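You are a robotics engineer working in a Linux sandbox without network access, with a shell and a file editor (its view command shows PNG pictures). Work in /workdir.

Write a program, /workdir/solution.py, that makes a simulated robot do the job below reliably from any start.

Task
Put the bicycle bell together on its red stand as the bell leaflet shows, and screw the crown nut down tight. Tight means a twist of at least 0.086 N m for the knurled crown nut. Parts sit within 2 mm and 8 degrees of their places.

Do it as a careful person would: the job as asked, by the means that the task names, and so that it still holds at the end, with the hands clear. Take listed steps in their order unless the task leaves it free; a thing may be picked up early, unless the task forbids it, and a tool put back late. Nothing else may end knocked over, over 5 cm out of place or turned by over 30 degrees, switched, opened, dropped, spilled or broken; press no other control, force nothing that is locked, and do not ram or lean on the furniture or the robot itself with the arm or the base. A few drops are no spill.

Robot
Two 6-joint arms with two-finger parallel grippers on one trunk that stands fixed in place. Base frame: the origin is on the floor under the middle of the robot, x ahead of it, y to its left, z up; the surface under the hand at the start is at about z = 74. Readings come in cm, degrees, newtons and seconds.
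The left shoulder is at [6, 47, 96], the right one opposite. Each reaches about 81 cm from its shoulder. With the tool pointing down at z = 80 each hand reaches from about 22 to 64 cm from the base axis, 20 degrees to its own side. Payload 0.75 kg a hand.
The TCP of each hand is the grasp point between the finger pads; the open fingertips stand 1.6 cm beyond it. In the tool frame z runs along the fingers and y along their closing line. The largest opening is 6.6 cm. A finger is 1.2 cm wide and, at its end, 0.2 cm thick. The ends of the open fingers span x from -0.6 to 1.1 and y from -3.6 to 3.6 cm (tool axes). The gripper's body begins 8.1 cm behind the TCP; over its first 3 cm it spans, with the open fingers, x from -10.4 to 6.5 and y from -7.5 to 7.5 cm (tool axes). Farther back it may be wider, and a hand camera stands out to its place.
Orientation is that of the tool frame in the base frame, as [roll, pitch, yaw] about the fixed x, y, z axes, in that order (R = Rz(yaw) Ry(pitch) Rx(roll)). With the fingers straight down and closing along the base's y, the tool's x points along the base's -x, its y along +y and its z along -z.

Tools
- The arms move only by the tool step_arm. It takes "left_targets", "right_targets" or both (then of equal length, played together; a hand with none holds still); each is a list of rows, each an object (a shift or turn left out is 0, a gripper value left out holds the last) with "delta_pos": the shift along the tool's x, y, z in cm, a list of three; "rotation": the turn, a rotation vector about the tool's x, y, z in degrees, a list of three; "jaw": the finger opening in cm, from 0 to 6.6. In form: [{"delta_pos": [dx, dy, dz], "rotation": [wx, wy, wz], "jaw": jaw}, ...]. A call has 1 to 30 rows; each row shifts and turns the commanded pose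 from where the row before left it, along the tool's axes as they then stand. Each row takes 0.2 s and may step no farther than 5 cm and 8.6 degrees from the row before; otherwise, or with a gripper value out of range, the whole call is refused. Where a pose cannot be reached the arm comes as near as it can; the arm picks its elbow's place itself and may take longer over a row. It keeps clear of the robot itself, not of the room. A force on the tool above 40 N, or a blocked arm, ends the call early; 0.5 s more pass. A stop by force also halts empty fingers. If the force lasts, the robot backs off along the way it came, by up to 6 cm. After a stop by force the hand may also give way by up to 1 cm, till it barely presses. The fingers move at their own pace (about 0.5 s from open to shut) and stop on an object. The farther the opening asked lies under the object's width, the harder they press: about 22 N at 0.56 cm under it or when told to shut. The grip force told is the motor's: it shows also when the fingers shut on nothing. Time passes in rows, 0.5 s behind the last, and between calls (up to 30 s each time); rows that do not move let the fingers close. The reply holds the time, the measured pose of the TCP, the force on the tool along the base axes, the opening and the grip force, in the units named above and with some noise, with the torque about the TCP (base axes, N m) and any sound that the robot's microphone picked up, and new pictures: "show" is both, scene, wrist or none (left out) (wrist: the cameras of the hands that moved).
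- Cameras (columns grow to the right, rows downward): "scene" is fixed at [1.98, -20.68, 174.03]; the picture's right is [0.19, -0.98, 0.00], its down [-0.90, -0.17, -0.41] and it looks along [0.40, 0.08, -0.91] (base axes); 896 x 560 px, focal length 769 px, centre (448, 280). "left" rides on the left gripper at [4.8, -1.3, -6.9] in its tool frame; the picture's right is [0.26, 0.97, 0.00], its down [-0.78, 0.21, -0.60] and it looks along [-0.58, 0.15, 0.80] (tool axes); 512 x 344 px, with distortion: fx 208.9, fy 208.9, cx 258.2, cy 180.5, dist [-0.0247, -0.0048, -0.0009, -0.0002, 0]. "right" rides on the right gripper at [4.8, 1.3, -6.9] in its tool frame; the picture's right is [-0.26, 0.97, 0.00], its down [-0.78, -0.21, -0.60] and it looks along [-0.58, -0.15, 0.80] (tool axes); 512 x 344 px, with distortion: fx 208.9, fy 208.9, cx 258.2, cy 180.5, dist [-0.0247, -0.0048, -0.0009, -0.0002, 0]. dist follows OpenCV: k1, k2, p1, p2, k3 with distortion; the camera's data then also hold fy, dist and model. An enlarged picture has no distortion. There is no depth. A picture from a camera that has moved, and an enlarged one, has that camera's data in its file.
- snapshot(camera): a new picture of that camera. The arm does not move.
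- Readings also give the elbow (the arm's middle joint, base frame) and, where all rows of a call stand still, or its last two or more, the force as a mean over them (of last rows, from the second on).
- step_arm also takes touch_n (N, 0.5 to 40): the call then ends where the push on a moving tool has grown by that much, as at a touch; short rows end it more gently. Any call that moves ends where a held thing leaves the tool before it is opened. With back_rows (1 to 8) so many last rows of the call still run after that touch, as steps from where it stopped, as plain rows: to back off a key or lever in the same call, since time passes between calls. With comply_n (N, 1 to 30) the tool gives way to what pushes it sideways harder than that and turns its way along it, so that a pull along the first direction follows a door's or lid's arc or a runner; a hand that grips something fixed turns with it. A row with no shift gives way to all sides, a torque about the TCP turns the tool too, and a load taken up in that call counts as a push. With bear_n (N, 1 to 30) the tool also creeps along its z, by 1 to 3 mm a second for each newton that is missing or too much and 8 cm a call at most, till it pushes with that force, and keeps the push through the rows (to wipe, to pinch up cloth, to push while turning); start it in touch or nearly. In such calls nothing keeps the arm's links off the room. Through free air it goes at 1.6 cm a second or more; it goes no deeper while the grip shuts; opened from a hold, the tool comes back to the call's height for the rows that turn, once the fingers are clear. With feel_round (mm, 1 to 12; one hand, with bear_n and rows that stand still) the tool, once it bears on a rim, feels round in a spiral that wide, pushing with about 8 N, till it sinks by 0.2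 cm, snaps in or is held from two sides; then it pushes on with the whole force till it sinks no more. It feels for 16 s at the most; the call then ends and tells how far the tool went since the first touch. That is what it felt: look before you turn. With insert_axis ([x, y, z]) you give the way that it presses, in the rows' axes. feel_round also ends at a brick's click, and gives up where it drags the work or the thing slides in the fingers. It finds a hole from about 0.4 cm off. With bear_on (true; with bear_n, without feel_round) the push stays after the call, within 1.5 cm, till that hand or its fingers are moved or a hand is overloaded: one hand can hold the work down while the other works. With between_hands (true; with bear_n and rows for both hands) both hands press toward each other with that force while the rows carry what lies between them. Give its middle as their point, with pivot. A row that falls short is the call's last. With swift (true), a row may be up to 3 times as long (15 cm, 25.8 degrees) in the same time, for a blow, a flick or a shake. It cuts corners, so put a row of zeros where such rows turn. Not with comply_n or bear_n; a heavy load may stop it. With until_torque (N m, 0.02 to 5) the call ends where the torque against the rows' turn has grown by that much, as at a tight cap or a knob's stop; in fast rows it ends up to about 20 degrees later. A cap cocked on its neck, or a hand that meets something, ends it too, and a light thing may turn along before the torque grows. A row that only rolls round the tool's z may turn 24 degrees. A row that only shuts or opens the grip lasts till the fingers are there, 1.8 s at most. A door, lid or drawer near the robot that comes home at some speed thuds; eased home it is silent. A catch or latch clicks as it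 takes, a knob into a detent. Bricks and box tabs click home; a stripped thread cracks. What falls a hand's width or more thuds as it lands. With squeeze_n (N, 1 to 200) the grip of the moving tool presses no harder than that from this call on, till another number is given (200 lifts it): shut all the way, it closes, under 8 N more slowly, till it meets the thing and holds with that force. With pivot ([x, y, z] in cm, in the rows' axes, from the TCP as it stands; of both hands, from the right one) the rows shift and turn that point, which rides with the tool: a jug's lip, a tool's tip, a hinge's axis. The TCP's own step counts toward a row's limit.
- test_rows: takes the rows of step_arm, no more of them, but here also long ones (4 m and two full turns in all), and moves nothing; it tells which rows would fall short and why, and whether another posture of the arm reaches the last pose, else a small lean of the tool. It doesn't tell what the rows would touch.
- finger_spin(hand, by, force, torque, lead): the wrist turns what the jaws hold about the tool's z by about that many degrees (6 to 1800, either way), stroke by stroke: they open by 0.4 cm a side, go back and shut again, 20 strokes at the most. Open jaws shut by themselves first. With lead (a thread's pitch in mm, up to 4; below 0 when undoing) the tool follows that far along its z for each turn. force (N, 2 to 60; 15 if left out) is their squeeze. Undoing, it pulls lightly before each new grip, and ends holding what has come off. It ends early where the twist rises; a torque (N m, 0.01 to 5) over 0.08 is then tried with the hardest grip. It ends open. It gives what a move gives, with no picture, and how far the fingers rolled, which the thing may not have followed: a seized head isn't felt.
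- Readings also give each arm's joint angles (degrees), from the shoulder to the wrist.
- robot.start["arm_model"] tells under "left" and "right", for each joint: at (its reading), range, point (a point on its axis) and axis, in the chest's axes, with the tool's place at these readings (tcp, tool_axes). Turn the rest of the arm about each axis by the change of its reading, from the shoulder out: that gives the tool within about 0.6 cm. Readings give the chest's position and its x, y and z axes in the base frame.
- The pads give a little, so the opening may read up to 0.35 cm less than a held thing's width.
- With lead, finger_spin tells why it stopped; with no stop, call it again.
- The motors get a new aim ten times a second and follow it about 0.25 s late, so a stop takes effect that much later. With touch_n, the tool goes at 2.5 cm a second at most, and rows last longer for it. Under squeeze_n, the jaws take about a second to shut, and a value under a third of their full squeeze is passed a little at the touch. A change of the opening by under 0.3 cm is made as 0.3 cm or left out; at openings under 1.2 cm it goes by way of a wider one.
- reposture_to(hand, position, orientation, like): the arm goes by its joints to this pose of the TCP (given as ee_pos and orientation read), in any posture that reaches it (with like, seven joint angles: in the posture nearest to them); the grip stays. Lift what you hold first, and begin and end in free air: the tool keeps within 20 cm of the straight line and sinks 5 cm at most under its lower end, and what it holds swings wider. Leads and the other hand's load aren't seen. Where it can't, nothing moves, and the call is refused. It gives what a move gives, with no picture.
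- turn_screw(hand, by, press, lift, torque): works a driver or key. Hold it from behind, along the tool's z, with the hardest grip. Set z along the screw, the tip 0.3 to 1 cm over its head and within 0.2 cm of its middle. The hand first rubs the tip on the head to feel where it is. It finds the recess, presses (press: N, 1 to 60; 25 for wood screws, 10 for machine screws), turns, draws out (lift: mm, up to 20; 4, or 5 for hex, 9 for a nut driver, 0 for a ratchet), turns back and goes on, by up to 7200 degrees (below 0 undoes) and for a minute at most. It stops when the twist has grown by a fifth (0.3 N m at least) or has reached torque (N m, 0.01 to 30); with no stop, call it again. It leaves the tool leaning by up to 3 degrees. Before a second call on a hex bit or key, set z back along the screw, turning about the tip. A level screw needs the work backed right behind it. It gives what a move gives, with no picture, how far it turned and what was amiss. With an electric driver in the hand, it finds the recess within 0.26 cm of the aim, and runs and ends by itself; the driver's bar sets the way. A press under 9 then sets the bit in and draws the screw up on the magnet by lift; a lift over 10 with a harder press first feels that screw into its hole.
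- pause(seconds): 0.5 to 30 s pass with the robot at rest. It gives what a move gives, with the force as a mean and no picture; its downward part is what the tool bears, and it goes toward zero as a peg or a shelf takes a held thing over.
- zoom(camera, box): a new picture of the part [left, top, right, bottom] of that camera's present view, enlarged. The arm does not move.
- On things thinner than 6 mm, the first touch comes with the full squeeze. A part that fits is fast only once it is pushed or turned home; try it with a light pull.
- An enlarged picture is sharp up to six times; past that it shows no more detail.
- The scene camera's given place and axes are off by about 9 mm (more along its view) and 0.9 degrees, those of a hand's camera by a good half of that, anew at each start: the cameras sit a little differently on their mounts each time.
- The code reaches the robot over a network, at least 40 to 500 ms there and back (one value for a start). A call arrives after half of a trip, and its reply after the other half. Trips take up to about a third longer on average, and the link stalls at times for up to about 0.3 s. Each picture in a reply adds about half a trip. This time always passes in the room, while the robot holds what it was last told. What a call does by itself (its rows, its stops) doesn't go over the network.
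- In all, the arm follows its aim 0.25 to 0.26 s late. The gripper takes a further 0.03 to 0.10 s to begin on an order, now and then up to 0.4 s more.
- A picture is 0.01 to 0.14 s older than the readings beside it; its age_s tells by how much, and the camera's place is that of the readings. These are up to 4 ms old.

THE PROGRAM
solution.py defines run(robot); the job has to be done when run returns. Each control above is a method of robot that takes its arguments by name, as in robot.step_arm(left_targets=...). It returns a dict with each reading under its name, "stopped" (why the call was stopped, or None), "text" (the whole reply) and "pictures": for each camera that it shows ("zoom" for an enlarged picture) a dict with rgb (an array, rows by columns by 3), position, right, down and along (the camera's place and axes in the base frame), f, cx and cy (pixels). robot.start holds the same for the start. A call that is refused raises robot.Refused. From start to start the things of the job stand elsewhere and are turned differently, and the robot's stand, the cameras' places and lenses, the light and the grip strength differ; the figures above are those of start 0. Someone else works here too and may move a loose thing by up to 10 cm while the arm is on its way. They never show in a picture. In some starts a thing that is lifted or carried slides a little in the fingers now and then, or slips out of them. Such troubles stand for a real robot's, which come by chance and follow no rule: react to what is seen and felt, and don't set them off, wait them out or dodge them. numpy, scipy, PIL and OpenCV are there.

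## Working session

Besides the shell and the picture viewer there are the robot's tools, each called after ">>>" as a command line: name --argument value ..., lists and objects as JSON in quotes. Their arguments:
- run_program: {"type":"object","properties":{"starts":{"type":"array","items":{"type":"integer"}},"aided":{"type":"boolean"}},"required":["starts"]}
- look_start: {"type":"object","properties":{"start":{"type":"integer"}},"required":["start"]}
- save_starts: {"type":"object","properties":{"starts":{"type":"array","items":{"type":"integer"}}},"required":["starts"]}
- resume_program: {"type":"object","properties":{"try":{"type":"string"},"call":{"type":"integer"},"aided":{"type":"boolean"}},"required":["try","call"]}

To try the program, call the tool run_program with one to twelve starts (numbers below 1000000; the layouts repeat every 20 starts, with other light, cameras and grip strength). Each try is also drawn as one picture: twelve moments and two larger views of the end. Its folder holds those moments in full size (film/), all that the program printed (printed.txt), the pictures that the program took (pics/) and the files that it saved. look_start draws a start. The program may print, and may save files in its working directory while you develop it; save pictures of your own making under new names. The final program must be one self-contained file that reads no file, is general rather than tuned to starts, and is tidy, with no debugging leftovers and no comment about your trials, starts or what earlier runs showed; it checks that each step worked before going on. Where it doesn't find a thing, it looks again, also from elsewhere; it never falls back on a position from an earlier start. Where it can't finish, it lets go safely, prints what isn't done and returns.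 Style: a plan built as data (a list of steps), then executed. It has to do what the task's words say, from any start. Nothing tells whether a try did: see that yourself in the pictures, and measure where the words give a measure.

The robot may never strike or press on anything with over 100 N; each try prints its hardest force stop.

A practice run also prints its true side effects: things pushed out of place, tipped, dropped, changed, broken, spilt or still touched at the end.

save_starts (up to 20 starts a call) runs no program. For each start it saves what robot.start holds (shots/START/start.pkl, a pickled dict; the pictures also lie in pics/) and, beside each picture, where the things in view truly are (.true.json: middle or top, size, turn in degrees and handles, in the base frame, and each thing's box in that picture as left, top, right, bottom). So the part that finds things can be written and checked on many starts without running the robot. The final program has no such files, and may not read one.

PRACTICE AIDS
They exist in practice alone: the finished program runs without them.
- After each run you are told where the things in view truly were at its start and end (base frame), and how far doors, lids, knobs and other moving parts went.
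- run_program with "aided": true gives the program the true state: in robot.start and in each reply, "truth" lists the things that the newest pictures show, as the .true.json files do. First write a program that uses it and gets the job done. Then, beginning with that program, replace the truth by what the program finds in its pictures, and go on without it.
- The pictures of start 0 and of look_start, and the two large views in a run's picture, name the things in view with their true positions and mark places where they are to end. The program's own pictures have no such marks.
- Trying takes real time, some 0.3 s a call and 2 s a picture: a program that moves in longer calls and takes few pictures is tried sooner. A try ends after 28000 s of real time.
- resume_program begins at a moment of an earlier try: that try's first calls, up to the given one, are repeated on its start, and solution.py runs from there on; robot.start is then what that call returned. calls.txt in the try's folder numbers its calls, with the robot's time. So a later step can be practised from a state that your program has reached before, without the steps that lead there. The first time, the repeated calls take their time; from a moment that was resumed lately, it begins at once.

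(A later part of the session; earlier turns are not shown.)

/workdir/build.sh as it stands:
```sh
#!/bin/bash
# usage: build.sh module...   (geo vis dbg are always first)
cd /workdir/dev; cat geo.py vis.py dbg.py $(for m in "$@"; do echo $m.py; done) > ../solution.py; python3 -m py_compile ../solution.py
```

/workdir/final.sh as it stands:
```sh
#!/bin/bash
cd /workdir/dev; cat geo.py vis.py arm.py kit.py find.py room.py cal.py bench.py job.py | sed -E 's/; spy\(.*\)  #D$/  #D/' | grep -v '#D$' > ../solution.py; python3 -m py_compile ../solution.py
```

>>> resume_program --try "043_start1000" --call 1419 --aided true

```text
start 1000: the program ran to its end; ended at 3094 s after 144 calls; force stops 0; side effects: none; picture: runs/046_start1000/film.png
truly, at the start (base frame, cm): thumb lever middle [50.6, -33.3, 74.7], turned 52.0 degrees; return spring middle [45.7, -14.9, 75.2], turned -15.0 degrees; white gear middle [35.5, 7.5, 75.9], turned -90.0 degrees; brass pinion middle [35.5, 15.0, 76.0], turned -90.0 degrees; green rotor middle [43.5, 8.5, 76.2], turned -90.0 degrees; striker ring middle [43.8, 16.0, 75.9], turned -90.0 degrees; striker ring middle [50.6, 16.0, 75.9], turned -90.0 degrees; chrome dome middle [53.1, 0.6, 76.0], turned -5.0 degrees; knurled crown nut middle [51.4, 9.5, 75.5], turned -136.0 degrees; bell stand middle [44.0, -4.0, 79.7], turned -90.0 degrees; bell board middle [43.0, -4.0, 75.1], turned -90.0 degrees
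truly, at the end (base frame, cm): thumb lever middle [41.5, -5.3, 81.8], turned -89.0 degrees; return spring middle [43.9, -5.6, 81.7], turned 1.0 degrees; white gear middle [43.9, -2.5, 81.6], turned 42.0 degrees; brass pinion middle [44.0, -4.0, 81.7], turned 14.0 degrees; green rotor middle [44.0, -4.0, 82.5], turned -90.0 degrees; chrome dome middle [44.0, -3.9, 82.7], turned 148.0 degrees; knurled crown nut middle [51.4, 9.5, 75.5], turned -136.0 degrees; cage nut middle [54.0, -56.5, 76.1], turned -90.0 degrees; cage nut middle [54.0, -63.0, 76.1], turned -90.0 degrees; dust shield middle [60.5, -56.5, 75.9], turned -90.0 degrees; worn pulley middle [55.0, -70.5, 76.1], turned -90.0 degrees; dust shield middle [60.5, -63.0, 75.9], turned -90.0 degrees
```

```bash
cd /workdir && cat runs/046_start1000/printed.txt | tail -5; grep -E "way|SETBACK|INSPECT|pick" runs/046_start1000/log.txt | cut -c1-200 | head -40; ./build.sh arm kit find room cal bench job res e26
```

```text
[2806 10] way dome seat 25.000
[2806 10] way dome rest 42.696 right tilt 84 [  9.119 -17.087]
[2837 11] pick dome right q [ 33.  62.  47.  41.  42. 121.] w 5.780 tool z [0.646 0.173 0.743] y [-0.259  0.966  0.   ]
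[2866 12] way dome rest 26.429 right tilt 59 [  8.674 -20.895]
[2918 20] way dome seat 1.537 right tilt 0 [0. 0.]
[2939 20] pick dome right q [ 30.  51.  61. -11.  79. -29.] w 5.780 tool z [-0.155  0.268 -0.951] y [0.866 0.5   0.   ]
[2975 21] way dome seat 0.781 right tilt 0 [0. 0.]
[3068 29] INSPECT dome [-0.009  0.002  0.001 -1.375  0.868  0.625]
```

>>> resume_program --try "043_start1014" --call 887 --aided true

```text
start 1014: the program ran to its end; ended at 1704 s after 207 calls; force stops 0; side effects: none; picture: runs/047_start1014/film.png
truly, at the start (base frame, cm): thumb lever middle [29.9, -3.8, 75.6], turned 77.0 degrees; return spring middle [35.7, -37.2, 74.3], turned -97.0 degrees; white gear middle [30.5, 2.5, 75.9], turned -90.0 degrees; brass pinion middle [30.5, 10.0, 76.0], turned -90.0 degrees; green rotor middle [38.5, 3.5, 76.2], turned -90.0 degrees; striker ring middle [38.8, 11.0, 75.9], turned -90.0 degrees; striker ring middle [45.6, 11.0, 75.9], turned -90.0 degrees; chrome dome middle [45.0, -34.3, 76.0], turned -135.0 degrees; knurled crown nut middle [52.7, -12.0, 74.8], turned -85.0 degrees; bell stand middle [39.0, -9.0, 79.7], turned -90.0 degrees; bell board middle [38.0, -9.0, 75.1], turned -90.0 degrees; folded orange t-shirt middle [67.5, 19.2, 77.1], turned -89.0 degrees
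truly, at the end (base frame, cm): thumb lever middle [36.5, -10.3, 81.8], turned -89.0 degrees; return spring middle [38.9, -10.7, 81.7], turned 1.0 degrees; white gear middle [38.9, -7.5, 81.6], turned -107.0 degrees; brass pinion middle [39.0, -9.0, 81.7], turned 38.0 degrees; green rotor middle [39.0, -9.0, 82.5], turned 90.0 degrees; striker ring middle [38.8, 11.0, 75.9], turned -90.0 degrees; chrome dome middle [45.0, -34.3, 76.0], turned -135.0 degrees; cage nut middle [49.0, -61.5, 76.1], turned -90.0 degrees; dust shield middle [55.5, -61.5, 75.9], turned -90.0 degrees; bell leaflet middle [65.0, -36.5, 87.3], turned -90.0 degrees; dust shield middle [55.5, -68.0, 75.9], turned -90.0 degrees; dust shield middle [62.0, -61.5, 75.9], turned -90.0 degrees
```

```bash
cd /workdir && ./final.sh && python3 unused.py; awk 'length>120' solution.py | wc -l; grep -n "_LOG\|note(\|spy(\|truth\|pickle\|open(" solution.py; wc -l solution.py; cp solution.py final_048.py; rm -rf dev_048; cp -r dev dev_048; sed -n 1,470p solution.py
```

```text
unused def run
undefined []
0
1990 solution.py
"""Puts the bicycle bell together on its red stand and screws the crown nut down tight.

Each hand's camera finds the stand and is calibrated against it. Models of the parts are then fitted to enlarged
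pictures: to find a part, to measure how it lies in the fingers, and to check that it sits in its place.
PLAN, near the end, lists the steps in the order of the leaflet.

Lengths are in cm and angles in degrees. A pose is a 4 x 4 matrix, and a step is a shift followed by a rotation vector.
"""
from collections import namedtuple

import cv2
import numpy as np
from numpy.lib.stride_tricks import sliding_window_view
from scipy.optimize import least_squares, lsq_linear
from scipy.spatial import cKDTree
from scipy.spatial.transform import Rotation

UP = np.array([0.0, 0.0, 1.0])
RNG = np.random.default_rng(0)


# ---------------------------------------------------------------- poses

def unit(v):
    v = np.asarray(v, float)
    return v / np.maximum(np.linalg.norm(v, axis=-1, keepdims=True), 1e-12)


def turn(vector):
    return Rotation.from_rotvec(np.array(vector, float), degrees=True).as_matrix()


def turn_vector(matrix):
    return Rotation.from_matrix(matrix).as_rotvec(degrees=True)


def pose(position=(0, 0, 0), axes=np.eye(3)):
    result = np.zeros(np.broadcast_shapes(np.shape(position)[:-1], np.shape(axes)[:-2]) + (4, 4))
    result[..., :3, :3], result[..., :3, 3], result[..., 3, 3] = axes, position, 1
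    return result


def about(axis, angle):
    """The pose, or the poses, turned about the x (0), y (1) or z (2) axis."""
    i, j = (axis + 1) % 3, (axis + 2) % 3
    result = pose(np.zeros(np.shape(angle) + (3,)))
    result[..., i, i] = result[..., j, j] = np.cos(np.radians(angle))
    result[..., j, i] = np.sin(np.radians(angle))
    result[..., i, j] = -result[..., j, i]
    return result


def spun(yaw, position=(0, 0, 0)):
    return pose(position) @ about(2, yaw)


def inverse(a):
    return np.linalg.inv(a)


def apply(a, points):
    """Points moved by a pose; a stack of poses gives a stack of results."""
    points = np.asarray(points, float)
    shift = a[..., :3, 3] if a.ndim == 2 or points.ndim == 1 else a[..., None, :3, 3]
    return points @ np.swapaxes(a[..., :3, :3], -1, -2) + shift


def nudge(step, pivot):
    """The motion that turns by step[3:] about the pivot and then shifts by step[:3]."""
    axes = turn(step[3:])
    return pose(pivot + step[:3] - axes @ pivot, axes)


def gap(a, b, pivot):
    """The step that takes the pose b to the pose a."""
    motion = a @ inverse(b)
    return np.r_[apply(motion, pivot) - pivot, turn_vector(motion[:3, :3])]


def between(start, end, count):
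    """Poses on the straight way from one pose to another, without the first."""
    step = gap(end, start, start[:3, 3])
    return np.array([nudge(step * k / count, start[:3, 3]) @ start for k in range(1, count + 1)])


def raised(a, height):
    return pose(UP * height) @ a


def slant(a):
    return np.degrees(np.arccos(np.clip(a[..., 2, 2], -1, 1)))


def heading(a):
    return np.degrees(np.arctan2(a[1, 0] - a[0, 1], a[0, 0] + a[1, 1]))


def wrap(angle, period=360):
    return (angle + period / 2) % period - period / 2


# ---------------------------------------------------------------- meshes

class Mesh:
    """Triangles, and edges as (start, end, normal of one face, normal of the other).

    An edge's weights say how much it counts in a picture as an outline and as a crease."""

    def __init__(self, triangles, edges, weights):
        self.triangles, self.edges, self.weights = triangles, edges, weights

    def __add__(self, other):
        return Mesh(np.concatenate([self.triangles, other.triangles]), np.concatenate([self.edges, other.edges]),
                    np.concatenate([self.weights, other.weights]))

    def at(self, where):
        edges = self.edges @ where[:3, :3].T
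        edges[:, :2] += where[:3, 3]
        return Mesh(apply(where, self.triangles), edges, self.weights)

    def weighted(self, factor):
        return Mesh(self.triangles, self.edges, self.weights * factor)

    def over(self, height):
        return Mesh(self.triangles[self.triangles[..., 2].max(1) > height], self.edges, self.weights)

    def cloud(self, spacing):
        """Points spread over the surface."""
        a, b, c = self.triangles.transpose(1, 0, 2)
        area = np.cumsum(np.linalg.norm(np.cross(b - a, c - a), axis=1)) / 2
        count = int(4 * area[-1] / spacing ** 2) + 1
        face = np.searchsorted(area, np.linspace(0, area[-1], count, endpoint=False))
        share = np.random.default_rng(0).dirichlet([1, 1, 1], count)
        points = np.concatenate([np.einsum('nk,nkd->nd', share, self.triangles[face]), a])
        return points[np.unique(np.round(points / spacing), axis=0, return_index=True)[1]]


def join(meshes):
    return sum(meshes[1:], meshes[0])


def loft(rings, crease=0.6):
    """The skin over a stack of anticlockwise rings of points."""
    a = np.asarray(rings, float)
    b = np.roll(a, -1, axis=1)
    normal = unit(np.cross(b[1:] - a[:-1], a[1:] - b[:-1]))
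    edges = np.concatenate([np.stack(group, axis=2).reshape(-1, 4, 3) for group in (
        (a[1:-1], b[1:-1], normal[:-1], normal[1:]), (a[:-1], a[1:], np.roll(normal, 1, axis=1), normal))])
    bend = np.sum(edges[:, 2] * edges[:, 3], axis=1)
    real = (np.linalg.norm(edges[:, 0] - edges[:, 1], axis=1) > 1e-6) & (bend < 0.99999)
    triangles = np.concatenate([np.stack(group, axis=2).reshape(-1, 3, 3) for group in (
        (a[:-1], b[:-1], b[1:]), (a[:-1], b[1:], a[1:]))])
    sides = triangles[:, 1:] - triangles[:, :1]
    solid = np.linalg.norm(np.cross(sides[:, 0], sides[:, 1]), axis=1) > 1e-9
    weights = np.stack([np.ones(len(edges)), crease * (bend < 0.82)], axis=1)
    return Mesh(triangles[solid], edges[real], weights[real])


def circle(count, start=0.0, end=360.0):
    angle = np.radians(np.linspace(start, end, count, endpoint=end - start < 360))
    return np.stack([np.cos(angle), np.sin(angle)], axis=1)


def lathe(profile, centre=(0, 0), count=24, crease=0.6):
    """A solid of revolution from (radius, z) pairs, which run outward below and inward above."""
    return loft([np.c_[radius * circle(count) + centre, np.full(count, z)] for radius, z in profile], crease)


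def tube(inner, outer, bottom, top, centre=(0, 0), count=24):
    return lathe([(inner, bottom), (outer, bottom), (outer, top), (inner, top), (inner, bottom), (outer, bottom)],
                 centre, count)


def bush(inner, outer, top, chamfer=0.035):
    return lathe([(inner, 0), (outer, 0), (outer, top - chamfer), (outer - chamfer, top), (inner + chamfer, top),
                  (inner, top - chamfer), (inner, 0), (outer, 0)], count=32)


def pin(radius, bottom, top, chamfer, centre=(0, 0)):
    profile = [(0, bottom), (radius, bottom), (radius, top - chamfer), (radius - chamfer, top), (0, top)]
    return lathe(profile, centre, 20)


def prism(outline, bottom, top, middle=None):
    """An upright solid whose whole outline can be seen from its middle."""
    outline = np.asarray(outline, float)
    middle = np.tile(outline.mean(axis=0) if middle is None else middle, (len(outline), 1))
    layers = ((middle, bottom), (outline, bottom), (outline, top), (middle, top))
    return loft([np.c_[ring, np.full(len(ring), z)] for ring, z in layers])


def helix(radius, wire, length, turns):
    """A coil of square wire around the x axis."""
    shares = np.linspace(-0.5, 0.5, 10 * turns + 1)
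    section = np.c_[wire * circle(4) + (0, radius), np.zeros(4)]
    return loft(apply(pose(np.outer(shares, (length, 0, 0))) @ about(0, 360 * turns * shares), section), 0)


def teeth(angles, pitch, root, tip, foot, crest):
    """The outline of teeth that stand at these angles; foot and crest are their widths as shares of the pitch."""
    angle = np.radians(np.add.outer(angles, pitch / 2 * np.array([-foot, -crest, crest, foot])))
    radius = np.array([root, tip, tip, root])
    return np.stack([radius * np.cos(angle), radius * np.sin(angle)], axis=-1).reshape(-1, 2)


def cog(count, bore, root, tip, foot, crest, height):
    rim = teeth(np.arange(count) * 360 / count, 360 / count, root, tip, foot, crest)
    hole = bore * unit(rim)
    layers = ((hole, 0), (rim, 0), (rim, height), (hole, height), (hole, 0), (rim, 0))
    mesh = loft([np.c_[ring, np.full(len(ring), z)] for ring, z in layers])
    upright = np.abs(mesh.edges[:, 0, 2] - mesh.edges[:, 1, 2]) > 0
    return mesh.weighted(np.where(upright, 0.25, 1)[:, None])


def box(x0, x1, y0, y1, z0, z1):
    return prism([(x0, y0), (x1, y0), (x1, y1), (x0, y1)], z0, z1)


def soft_box(x0, x1, y0, y1, z0, z1, radius):
    """A box with rounded edges, which show only in its outline."""
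    corners = np.repeat([(x1 - radius, y1 - radius), (x0 + radius, y1 - radius),
                         (x0 + radius, y0 + radius), (x1 - radius, y0 + radius)], 3, axis=0)
    outward = np.concatenate([circle(3, start, start + 90) for start in (0, 90, 180, 270)])
    layers = [(corners + outward * radius * c, (z0 + radius if k < 3 else z1 - radius) + radius * s)
              for k, (c, s) in enumerate(np.r_[circle(3, -80, 0), circle(3, 0, 80)])]
    middle = np.tile(corners.mean(axis=0), (12, 1))
    return loft([np.c_[ring, np.full(12, z)] for ring, z in [(middle, z0), *layers, (middle, z1)]], 0)


# ---------------------------------------------------------------- pictures

# How much a picture's pose strays from the arm's readings, as a covariance of steps.
WOBBLE = np.diag([0.03, 0.03, 0.03, 0.1, 0.1, 0.1]) ** 2


def camera_pose(picture):
    left, _, right = np.linalg.svd(np.transpose([picture['right'], picture['down'], picture['along']]))
    return pose(picture['position'], left @ right)


class View:
    """A picture without distortion, and the pose of the camera that took it."""

    def __init__(self, picture, camera):
        self.rgb, self.camera = picture['rgb'], camera
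        self.f, self.centre = picture['f'], np.array([picture['cx'], picture['cy']]) - 0.5
        self.size = np.array(self.rgb.shape[1::-1])
        smooth = cv2.GaussianBlur(self.rgb.astype(np.float32), (0, 0), 1.0)
        self.slopes = [cv2.Sobel(smooth, cv2.CV_32F, dx, 1 - dx, scale=1 / 8) for dx in (1, 0)]

    @property
    def eye(self):
        return self.camera[:3, 3]

    def project(self, points):
        """Pixels and depths."""
        local = apply(inverse(self.camera), points)
        return self.centre + self.f * local[..., :2] / np.maximum(local[..., 2:], 0.1), local[..., 2]

    def rays(self, pixels):
        flat = (np.asarray(pixels, float) - self.centre) / self.f
        return np.concatenate([flat, np.ones_like(flat[..., :1])], axis=-1) @ self.camera[:3, :3].T

    def on_level(self, pixels, z):
        rays = self.rays(pixels)
        return self.eye + rays * (z - self.eye[2]) / rays[..., 2:]

    def inside(self, pixels, margin=3):
        return np.all((pixels >= margin) & (pixels < self.size - 1 - margin), axis=-1)

    def facing(self, mesh):
        """The mesh's triangles that face the camera, as pixels and depths."""
        a, b, c = mesh.triangles.transpose(1, 0, 2)
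        pixels, depth = self.project(mesh.triangles[np.sum(np.cross(b - a, c - a) * (self.eye - a), 1) > 0])
        keep = (depth.min(1) > 0.5) & np.all((pixels.max(1) > 0) & (pixels.min(1) < self.size), axis=1)
        return pixels[keep], depth[keep]

    def hidden(self, points, mesh):
        pixels, depth = self.project(points)
        corners, corner_depth = self.facing(mesh)
        low, high = corners.min(1), corners.max(1)
        u, v = pixels[:, :1], pixels[:, 1:]
        i, j = np.nonzero((u > low[:, 0]) & (u < high[:, 0]) & (v > low[:, 1]) & (v < high[:, 1]))
        spokes = corners[j] - pixels[i, None]
        a, b = np.roll(spokes, -1, axis=1), np.roll(spokes, -2, axis=1)
        share = a[..., 1] * b[..., 0] - a[..., 0] * b[..., 1]
        share /= np.maximum(share.sum(1, keepdims=True), 1e-9)
        covered = (share.min(1) >= 0) & (np.sum(share / corner_depth[j], 1) * (depth[i] - 0.04) > 1)
        return np.isin(np.arange(len(points)), i[covered])

    def mask(self, mesh):
        image = np.zeros(self.rgb.shape[:2], np.uint8)
        for corners in np.round(self.facing(mesh)[0] * 8).astype(np.int32):
            cv2.fillConvexPoly(image, corners, 1, shift=3)
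        return image > 0

    def outline(self, mesh, cover=None, spacing=4.0):
        """Points on the edges that can be seen: points, normals in the picture, weights, edge numbers, shares."""
        start, end, left, right = mesh.edges.transpose(1, 0, 2)
        sight = self.eye - (start + end) / 2
        faces = (np.sum(left * sight, 1) > 0).astype(int) + (np.sum(right * sight, 1) > 0)
        weight = np.where(faces == 1, mesh.weights[:, 0], mesh.weights[:, 1] * (faces == 2))
        (a, depth_a), (b, depth_b) = self.project(start), self.project(end)
        length = np.linalg.norm(b - a, axis=1) * (weight > 0) * (np.minimum(depth_a, depth_b) > 1)
        total = np.cumsum(length)
        marks = np.arange(spacing / 2, total[-1], spacing)
        edge = np.searchsorted(total, marks)
        share = 1 - (total[edge] - marks) / length[edge]
        points = start[edge] + (end - start)[edge] * share[:, None]
        keep = self.inside(self.project(points)[0])
        keep[keep] = ~self.hidden(points[keep], mesh if cover is None else mesh + cover)
        edge = edge[keep]
        return points[keep], unit((b - a)[edge])[:, ::-1] * (1, -1), weight[edge], edge, share[keep]

    def steps(self, points, normals, reach):
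        """Where colour steps lie along each normal, in pixels from the point, and how clear they are (0 to 1)."""
        offsets = np.arange(-reach - 1, reach + 2)
        grid = (self.project(points)[0][:, None] + offsets[:, None] * normals[:, None]).astype(np.float32)
        gx, gy = (cv2.remap(slope, grid, None, cv2.INTER_LINEAR) for slope in self.slopes)
        nx, ny = normals.T[:, :, None, None]
        across, along = np.linalg.norm(gx * nx + gy * ny, axis=2), np.linalg.norm(gy * nx - gx * ny, axis=2)
        before, here, after = across[:, :-2], across[:, 1:-1], across[:, 2:]
        peak = (here >= before) & (here > after)
        clear = np.maximum(here - 1.3 * along[:, 1:-1], 0) ** 2
        fine = np.clip((after - before) / np.maximum(2 * (2 * here - before - after), 1e-6), -0.5, 0.5)
        return offsets[1:-1] + fine, peak * clear / (clear + 25)

    def rates(self, points, normals, pivot):
        """How far each point moves along its normal, in pixels, for each part of a step about the pivot."""
        pixels, depth = self.project(points)
        inward = -np.sum(normals * (pixels - self.centre), 1) / self.f
        push = np.c_[normals, inward] @ self.camera[:3, :3].T * (self.f / depth[:, None])
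        return np.c_[push, np.radians(np.cross(points - pivot, push))]


class Match:
    """Where a mesh fits the pictures, how much of its edge length is found there, and how sure that place is."""

    def __init__(self, where, score=0.0, count=0, information=None):
        self.pose, self.score, self.count, self.information = where, score, count, information


def gather(views, mesh, cover, pivot, reach, spacing):
    """Rates, weights, step offsets and step clearness for all edge points in all views."""
    found = []
    for view in views:
        points, normals, weight = view.outline(mesh, cover(view) if callable(cover) else cover, spacing)[:3]
        if len(points):
            found.append((view.rates(points, normals, pivot), weight, *view.steps(points, normals, reach)))
    return [np.concatenate(column) for column in zip(*found)] if found else None


def search(rates, weight, clear, spread, draws=1200):
    """The step, drawn from the spread, that brings most edge points onto colour steps."""
    reach = clear.shape[1] // 2
    values, vectors = np.linalg.eigh(spread.T @ (rates.T * weight) @ rates @ spread / weight.sum())
    basis, scale = spread @ vectors, np.sqrt(np.maximum(values, 1e-9))
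    rows = np.arange(len(rates)) * clear.shape[1]
    moves = (rates @ basis).T.astype(np.float32)
    best, width = np.zeros((1, len(scale))), max(scale.max() / 3.5, 1.0)
    jitter = np.ones(len(scale))
    while True:
        span = np.arange(-int(2.5 * width), int(2.5 * width) + 1)
        padded = np.pad(clear, ((0, 0), (span[-1], span[-1])))
        table = np.max([padded[:, k:k + clear.shape[1]] * np.exp(-0.5 * (offset / width) ** 2)
                        for k, offset in enumerate(span)], 0)
        table = ((table - table.mean(1, keepdims=True)) * weight[:, None]).astype(np.float32).ravel()
        trials = np.r_[best, best[RNG.integers(len(best), size=draws)] + RNG.normal(size=(draws, len(scale))) * jitter]
        cells = np.clip(trials.astype(np.float32) @ moves + reach + 0.5, 0, 2 * reach).astype(int) + rows
        merit = table[cells].sum(1) / weight.sum() - 0.002 * np.sum(trials ** 2, 1)
        best = trials[np.argsort(-merit)[:16]]
        if width <= 1.0:
            return basis @ best[0]
        jitter, width = np.minimum(0.6 * width / scale, 0.6), max(width * 0.6, 1.0)


def fit(views, mesh, guess, spread, cover=None, pivot=None, spacing=4.0):
    """Fits a mesh to pictures. The columns of spread are the likely steps about the pivot (one sigma each)."""
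    pivot = guess[:3, 3].copy() if pivot is None else pivot
    spread = np.diag(spread) if np.ndim(spread) == 1 else spread
    spread = spread[:, np.any(spread != 0, axis=0)]
    found = gather(views, mesh.at(guess), cover, pivot, 1, 3 * spacing)
    if found is None:
        return Match(guess)
    reach = int(np.clip(3 * np.sqrt(np.mean(np.sum((found[0] @ spread) ** 2, 1))) + 4, 6, 90))
    rates, weight, _, clear = gather(views, mesh.at(guess), cover, pivot, reach, 1.5 * spacing)
    amount = np.linalg.lstsq(spread, search(rates, weight, clear, spread), rcond=None)[0]
    for width in (2.0, 1.2, 0.9):
        step = spread @ amount
        found = gather(views, mesh.at(nudge(step, pivot) @ guess), cover, pivot + step[:3], 6, spacing)
        if found is None:
            return Match(guess)
        rates, weight, offsets, clear = found
        moves, base = rates @ spread, amount.copy()
        for _ in range(8):
            near = clear * np.exp(-0.5 * ((offsets - (moves @ (amount - base))[:, None]) / width) ** 2)
            total = near.sum(1)
            trust = 0.15 * weight * total / (total + 0.25)
            aim = np.sum(near * offsets, 1) / (total + 1e-9) + moves @ base
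            amount = np.linalg.solve((moves.T * trust) @ moves + np.eye(len(amount)), moves.T @ (trust * aim))
    score = np.sum(weight * near.max(1)) / weight.sum()
    return Match(nudge(spread @ amount, pivot) @ guess, score, weight.sum(), (rates.T * trust) @ rates)


class Belief:
    """A pose and the covariance of steps about its origin."""

    def __init__(self, where, covariance):
        self.pose, self.covariance = where, covariance

    def take(self, match, wobble):
        """Takes in a match that was fitted from this belief, widened by the wobble."""
        origin, wide = self.pose[:3, 3], self.covariance + wobble
        gain = self.covariance @ inverse(wide)
        narrow = inverse(inverse(wide) + match.information)
        self.pose = nudge(gain @ gap(match.pose, self.pose, origin), origin) @ self.pose
        self.covariance = self.covariance - gain @ (wide - narrow) @ gain.T


def best_fit(view, mesh, guess, covariance, enough, tries, **options):
    best, spread = Match(guess), np.linalg.cholesky(covariance)
    for _ in range(tries):
        match = fit([view], mesh, guess, spread, **options)
        if match.score > 0.2 and np.trace(covariance[:3, :3]) > 0.1:
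            match = fit([view], mesh, match.pose, np.array([0.1, 0.1, 0.1, 0.7, 0.7, 0.7]), **options)
        best = max(best, match, key=lambda m: m.score)
        if best.score > enough:
            break
    return best


def refit(view, mesh, guess, usual, unusual, cover, pivot, swings=()):
    """The fit within the usual spread about the guess, unless the unusual one or a swing holds a clearly better fit.

    One picture tells depth poorly, so a fit that differs mostly in depth has to be better by more."""
    options = {'cover': cover, 'pivot': pivot}
    near = best_fit(view, mesh, guess, usual, 0.55, 2, **options)
    far = best_fit(view, mesh, guess, usual + unusual, near.score + 0.15, 2 if near.score > 0.4 else 6, **options)
    for angle in swings if near.score < 0.5 else ():
        swung = best_fit(view, mesh, guess @ about(2, angle), usual + sigmas(0.1, 0.1, 0, 0, 0, 4), 0, 1, **options)
        far = max(far, swung, key=lambda match: match.score)
    far = best_fit(view, mesh, far.pose, usual, 0, 1, **options)
    step, sight = gap(far.pose, near.pose, pivot)[:3], unit(pivot - view.eye)
    depth = abs(step @ sight) - 2 * np.linalg.norm(np.cross(step, sight))
    return far if far.score > near.score + 0.05 + 0.55 * max(depth, 0) else near


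def sigmas(*values):
    return np.diag(np.square(values))


# ---------------------------------------------------------------- the gripper

# The hand's frame has the tool's axes and lies midway between the fingertips.
TIPS = pose((0.36, 0, 1.6))
WIDEST = 6.6
# A finger's sections: distance behind the tip, then its back, front, inner and outer face.
FINGER = np.array([(0.0, -0.5, 0.5, -0.01, 0.16), (3.0, -1.63, 1.05, 0.31, 1.55), (4.5, -2.2, 1.33, 0.47, 2.24),
                   (5.6, -2.6, 2.45, 0.4, 2.5), *((behind, -3.0, 2.7, 0.2, 2.6) for behind in (7.0, 8.2, 9.7))])
# The body and the camera: back, front, half width, and distance behind the tips.
BODY = ((-10.8, 6.2, 7.5, 9.7), (3.0, 6.4, 2.8, 7.6))


def finger_sections(jaw, side):
    return np.array([[(x, side * (jaw / 2 + y), -behind) for x, y in
                      ((back, inner), (front, inner), (front, outer), (back, outer))[::side]]
                     for behind, back, front, inner, outer in FINGER[::-1]])


def fingers(jaw, sections=len(FINGER)):
```

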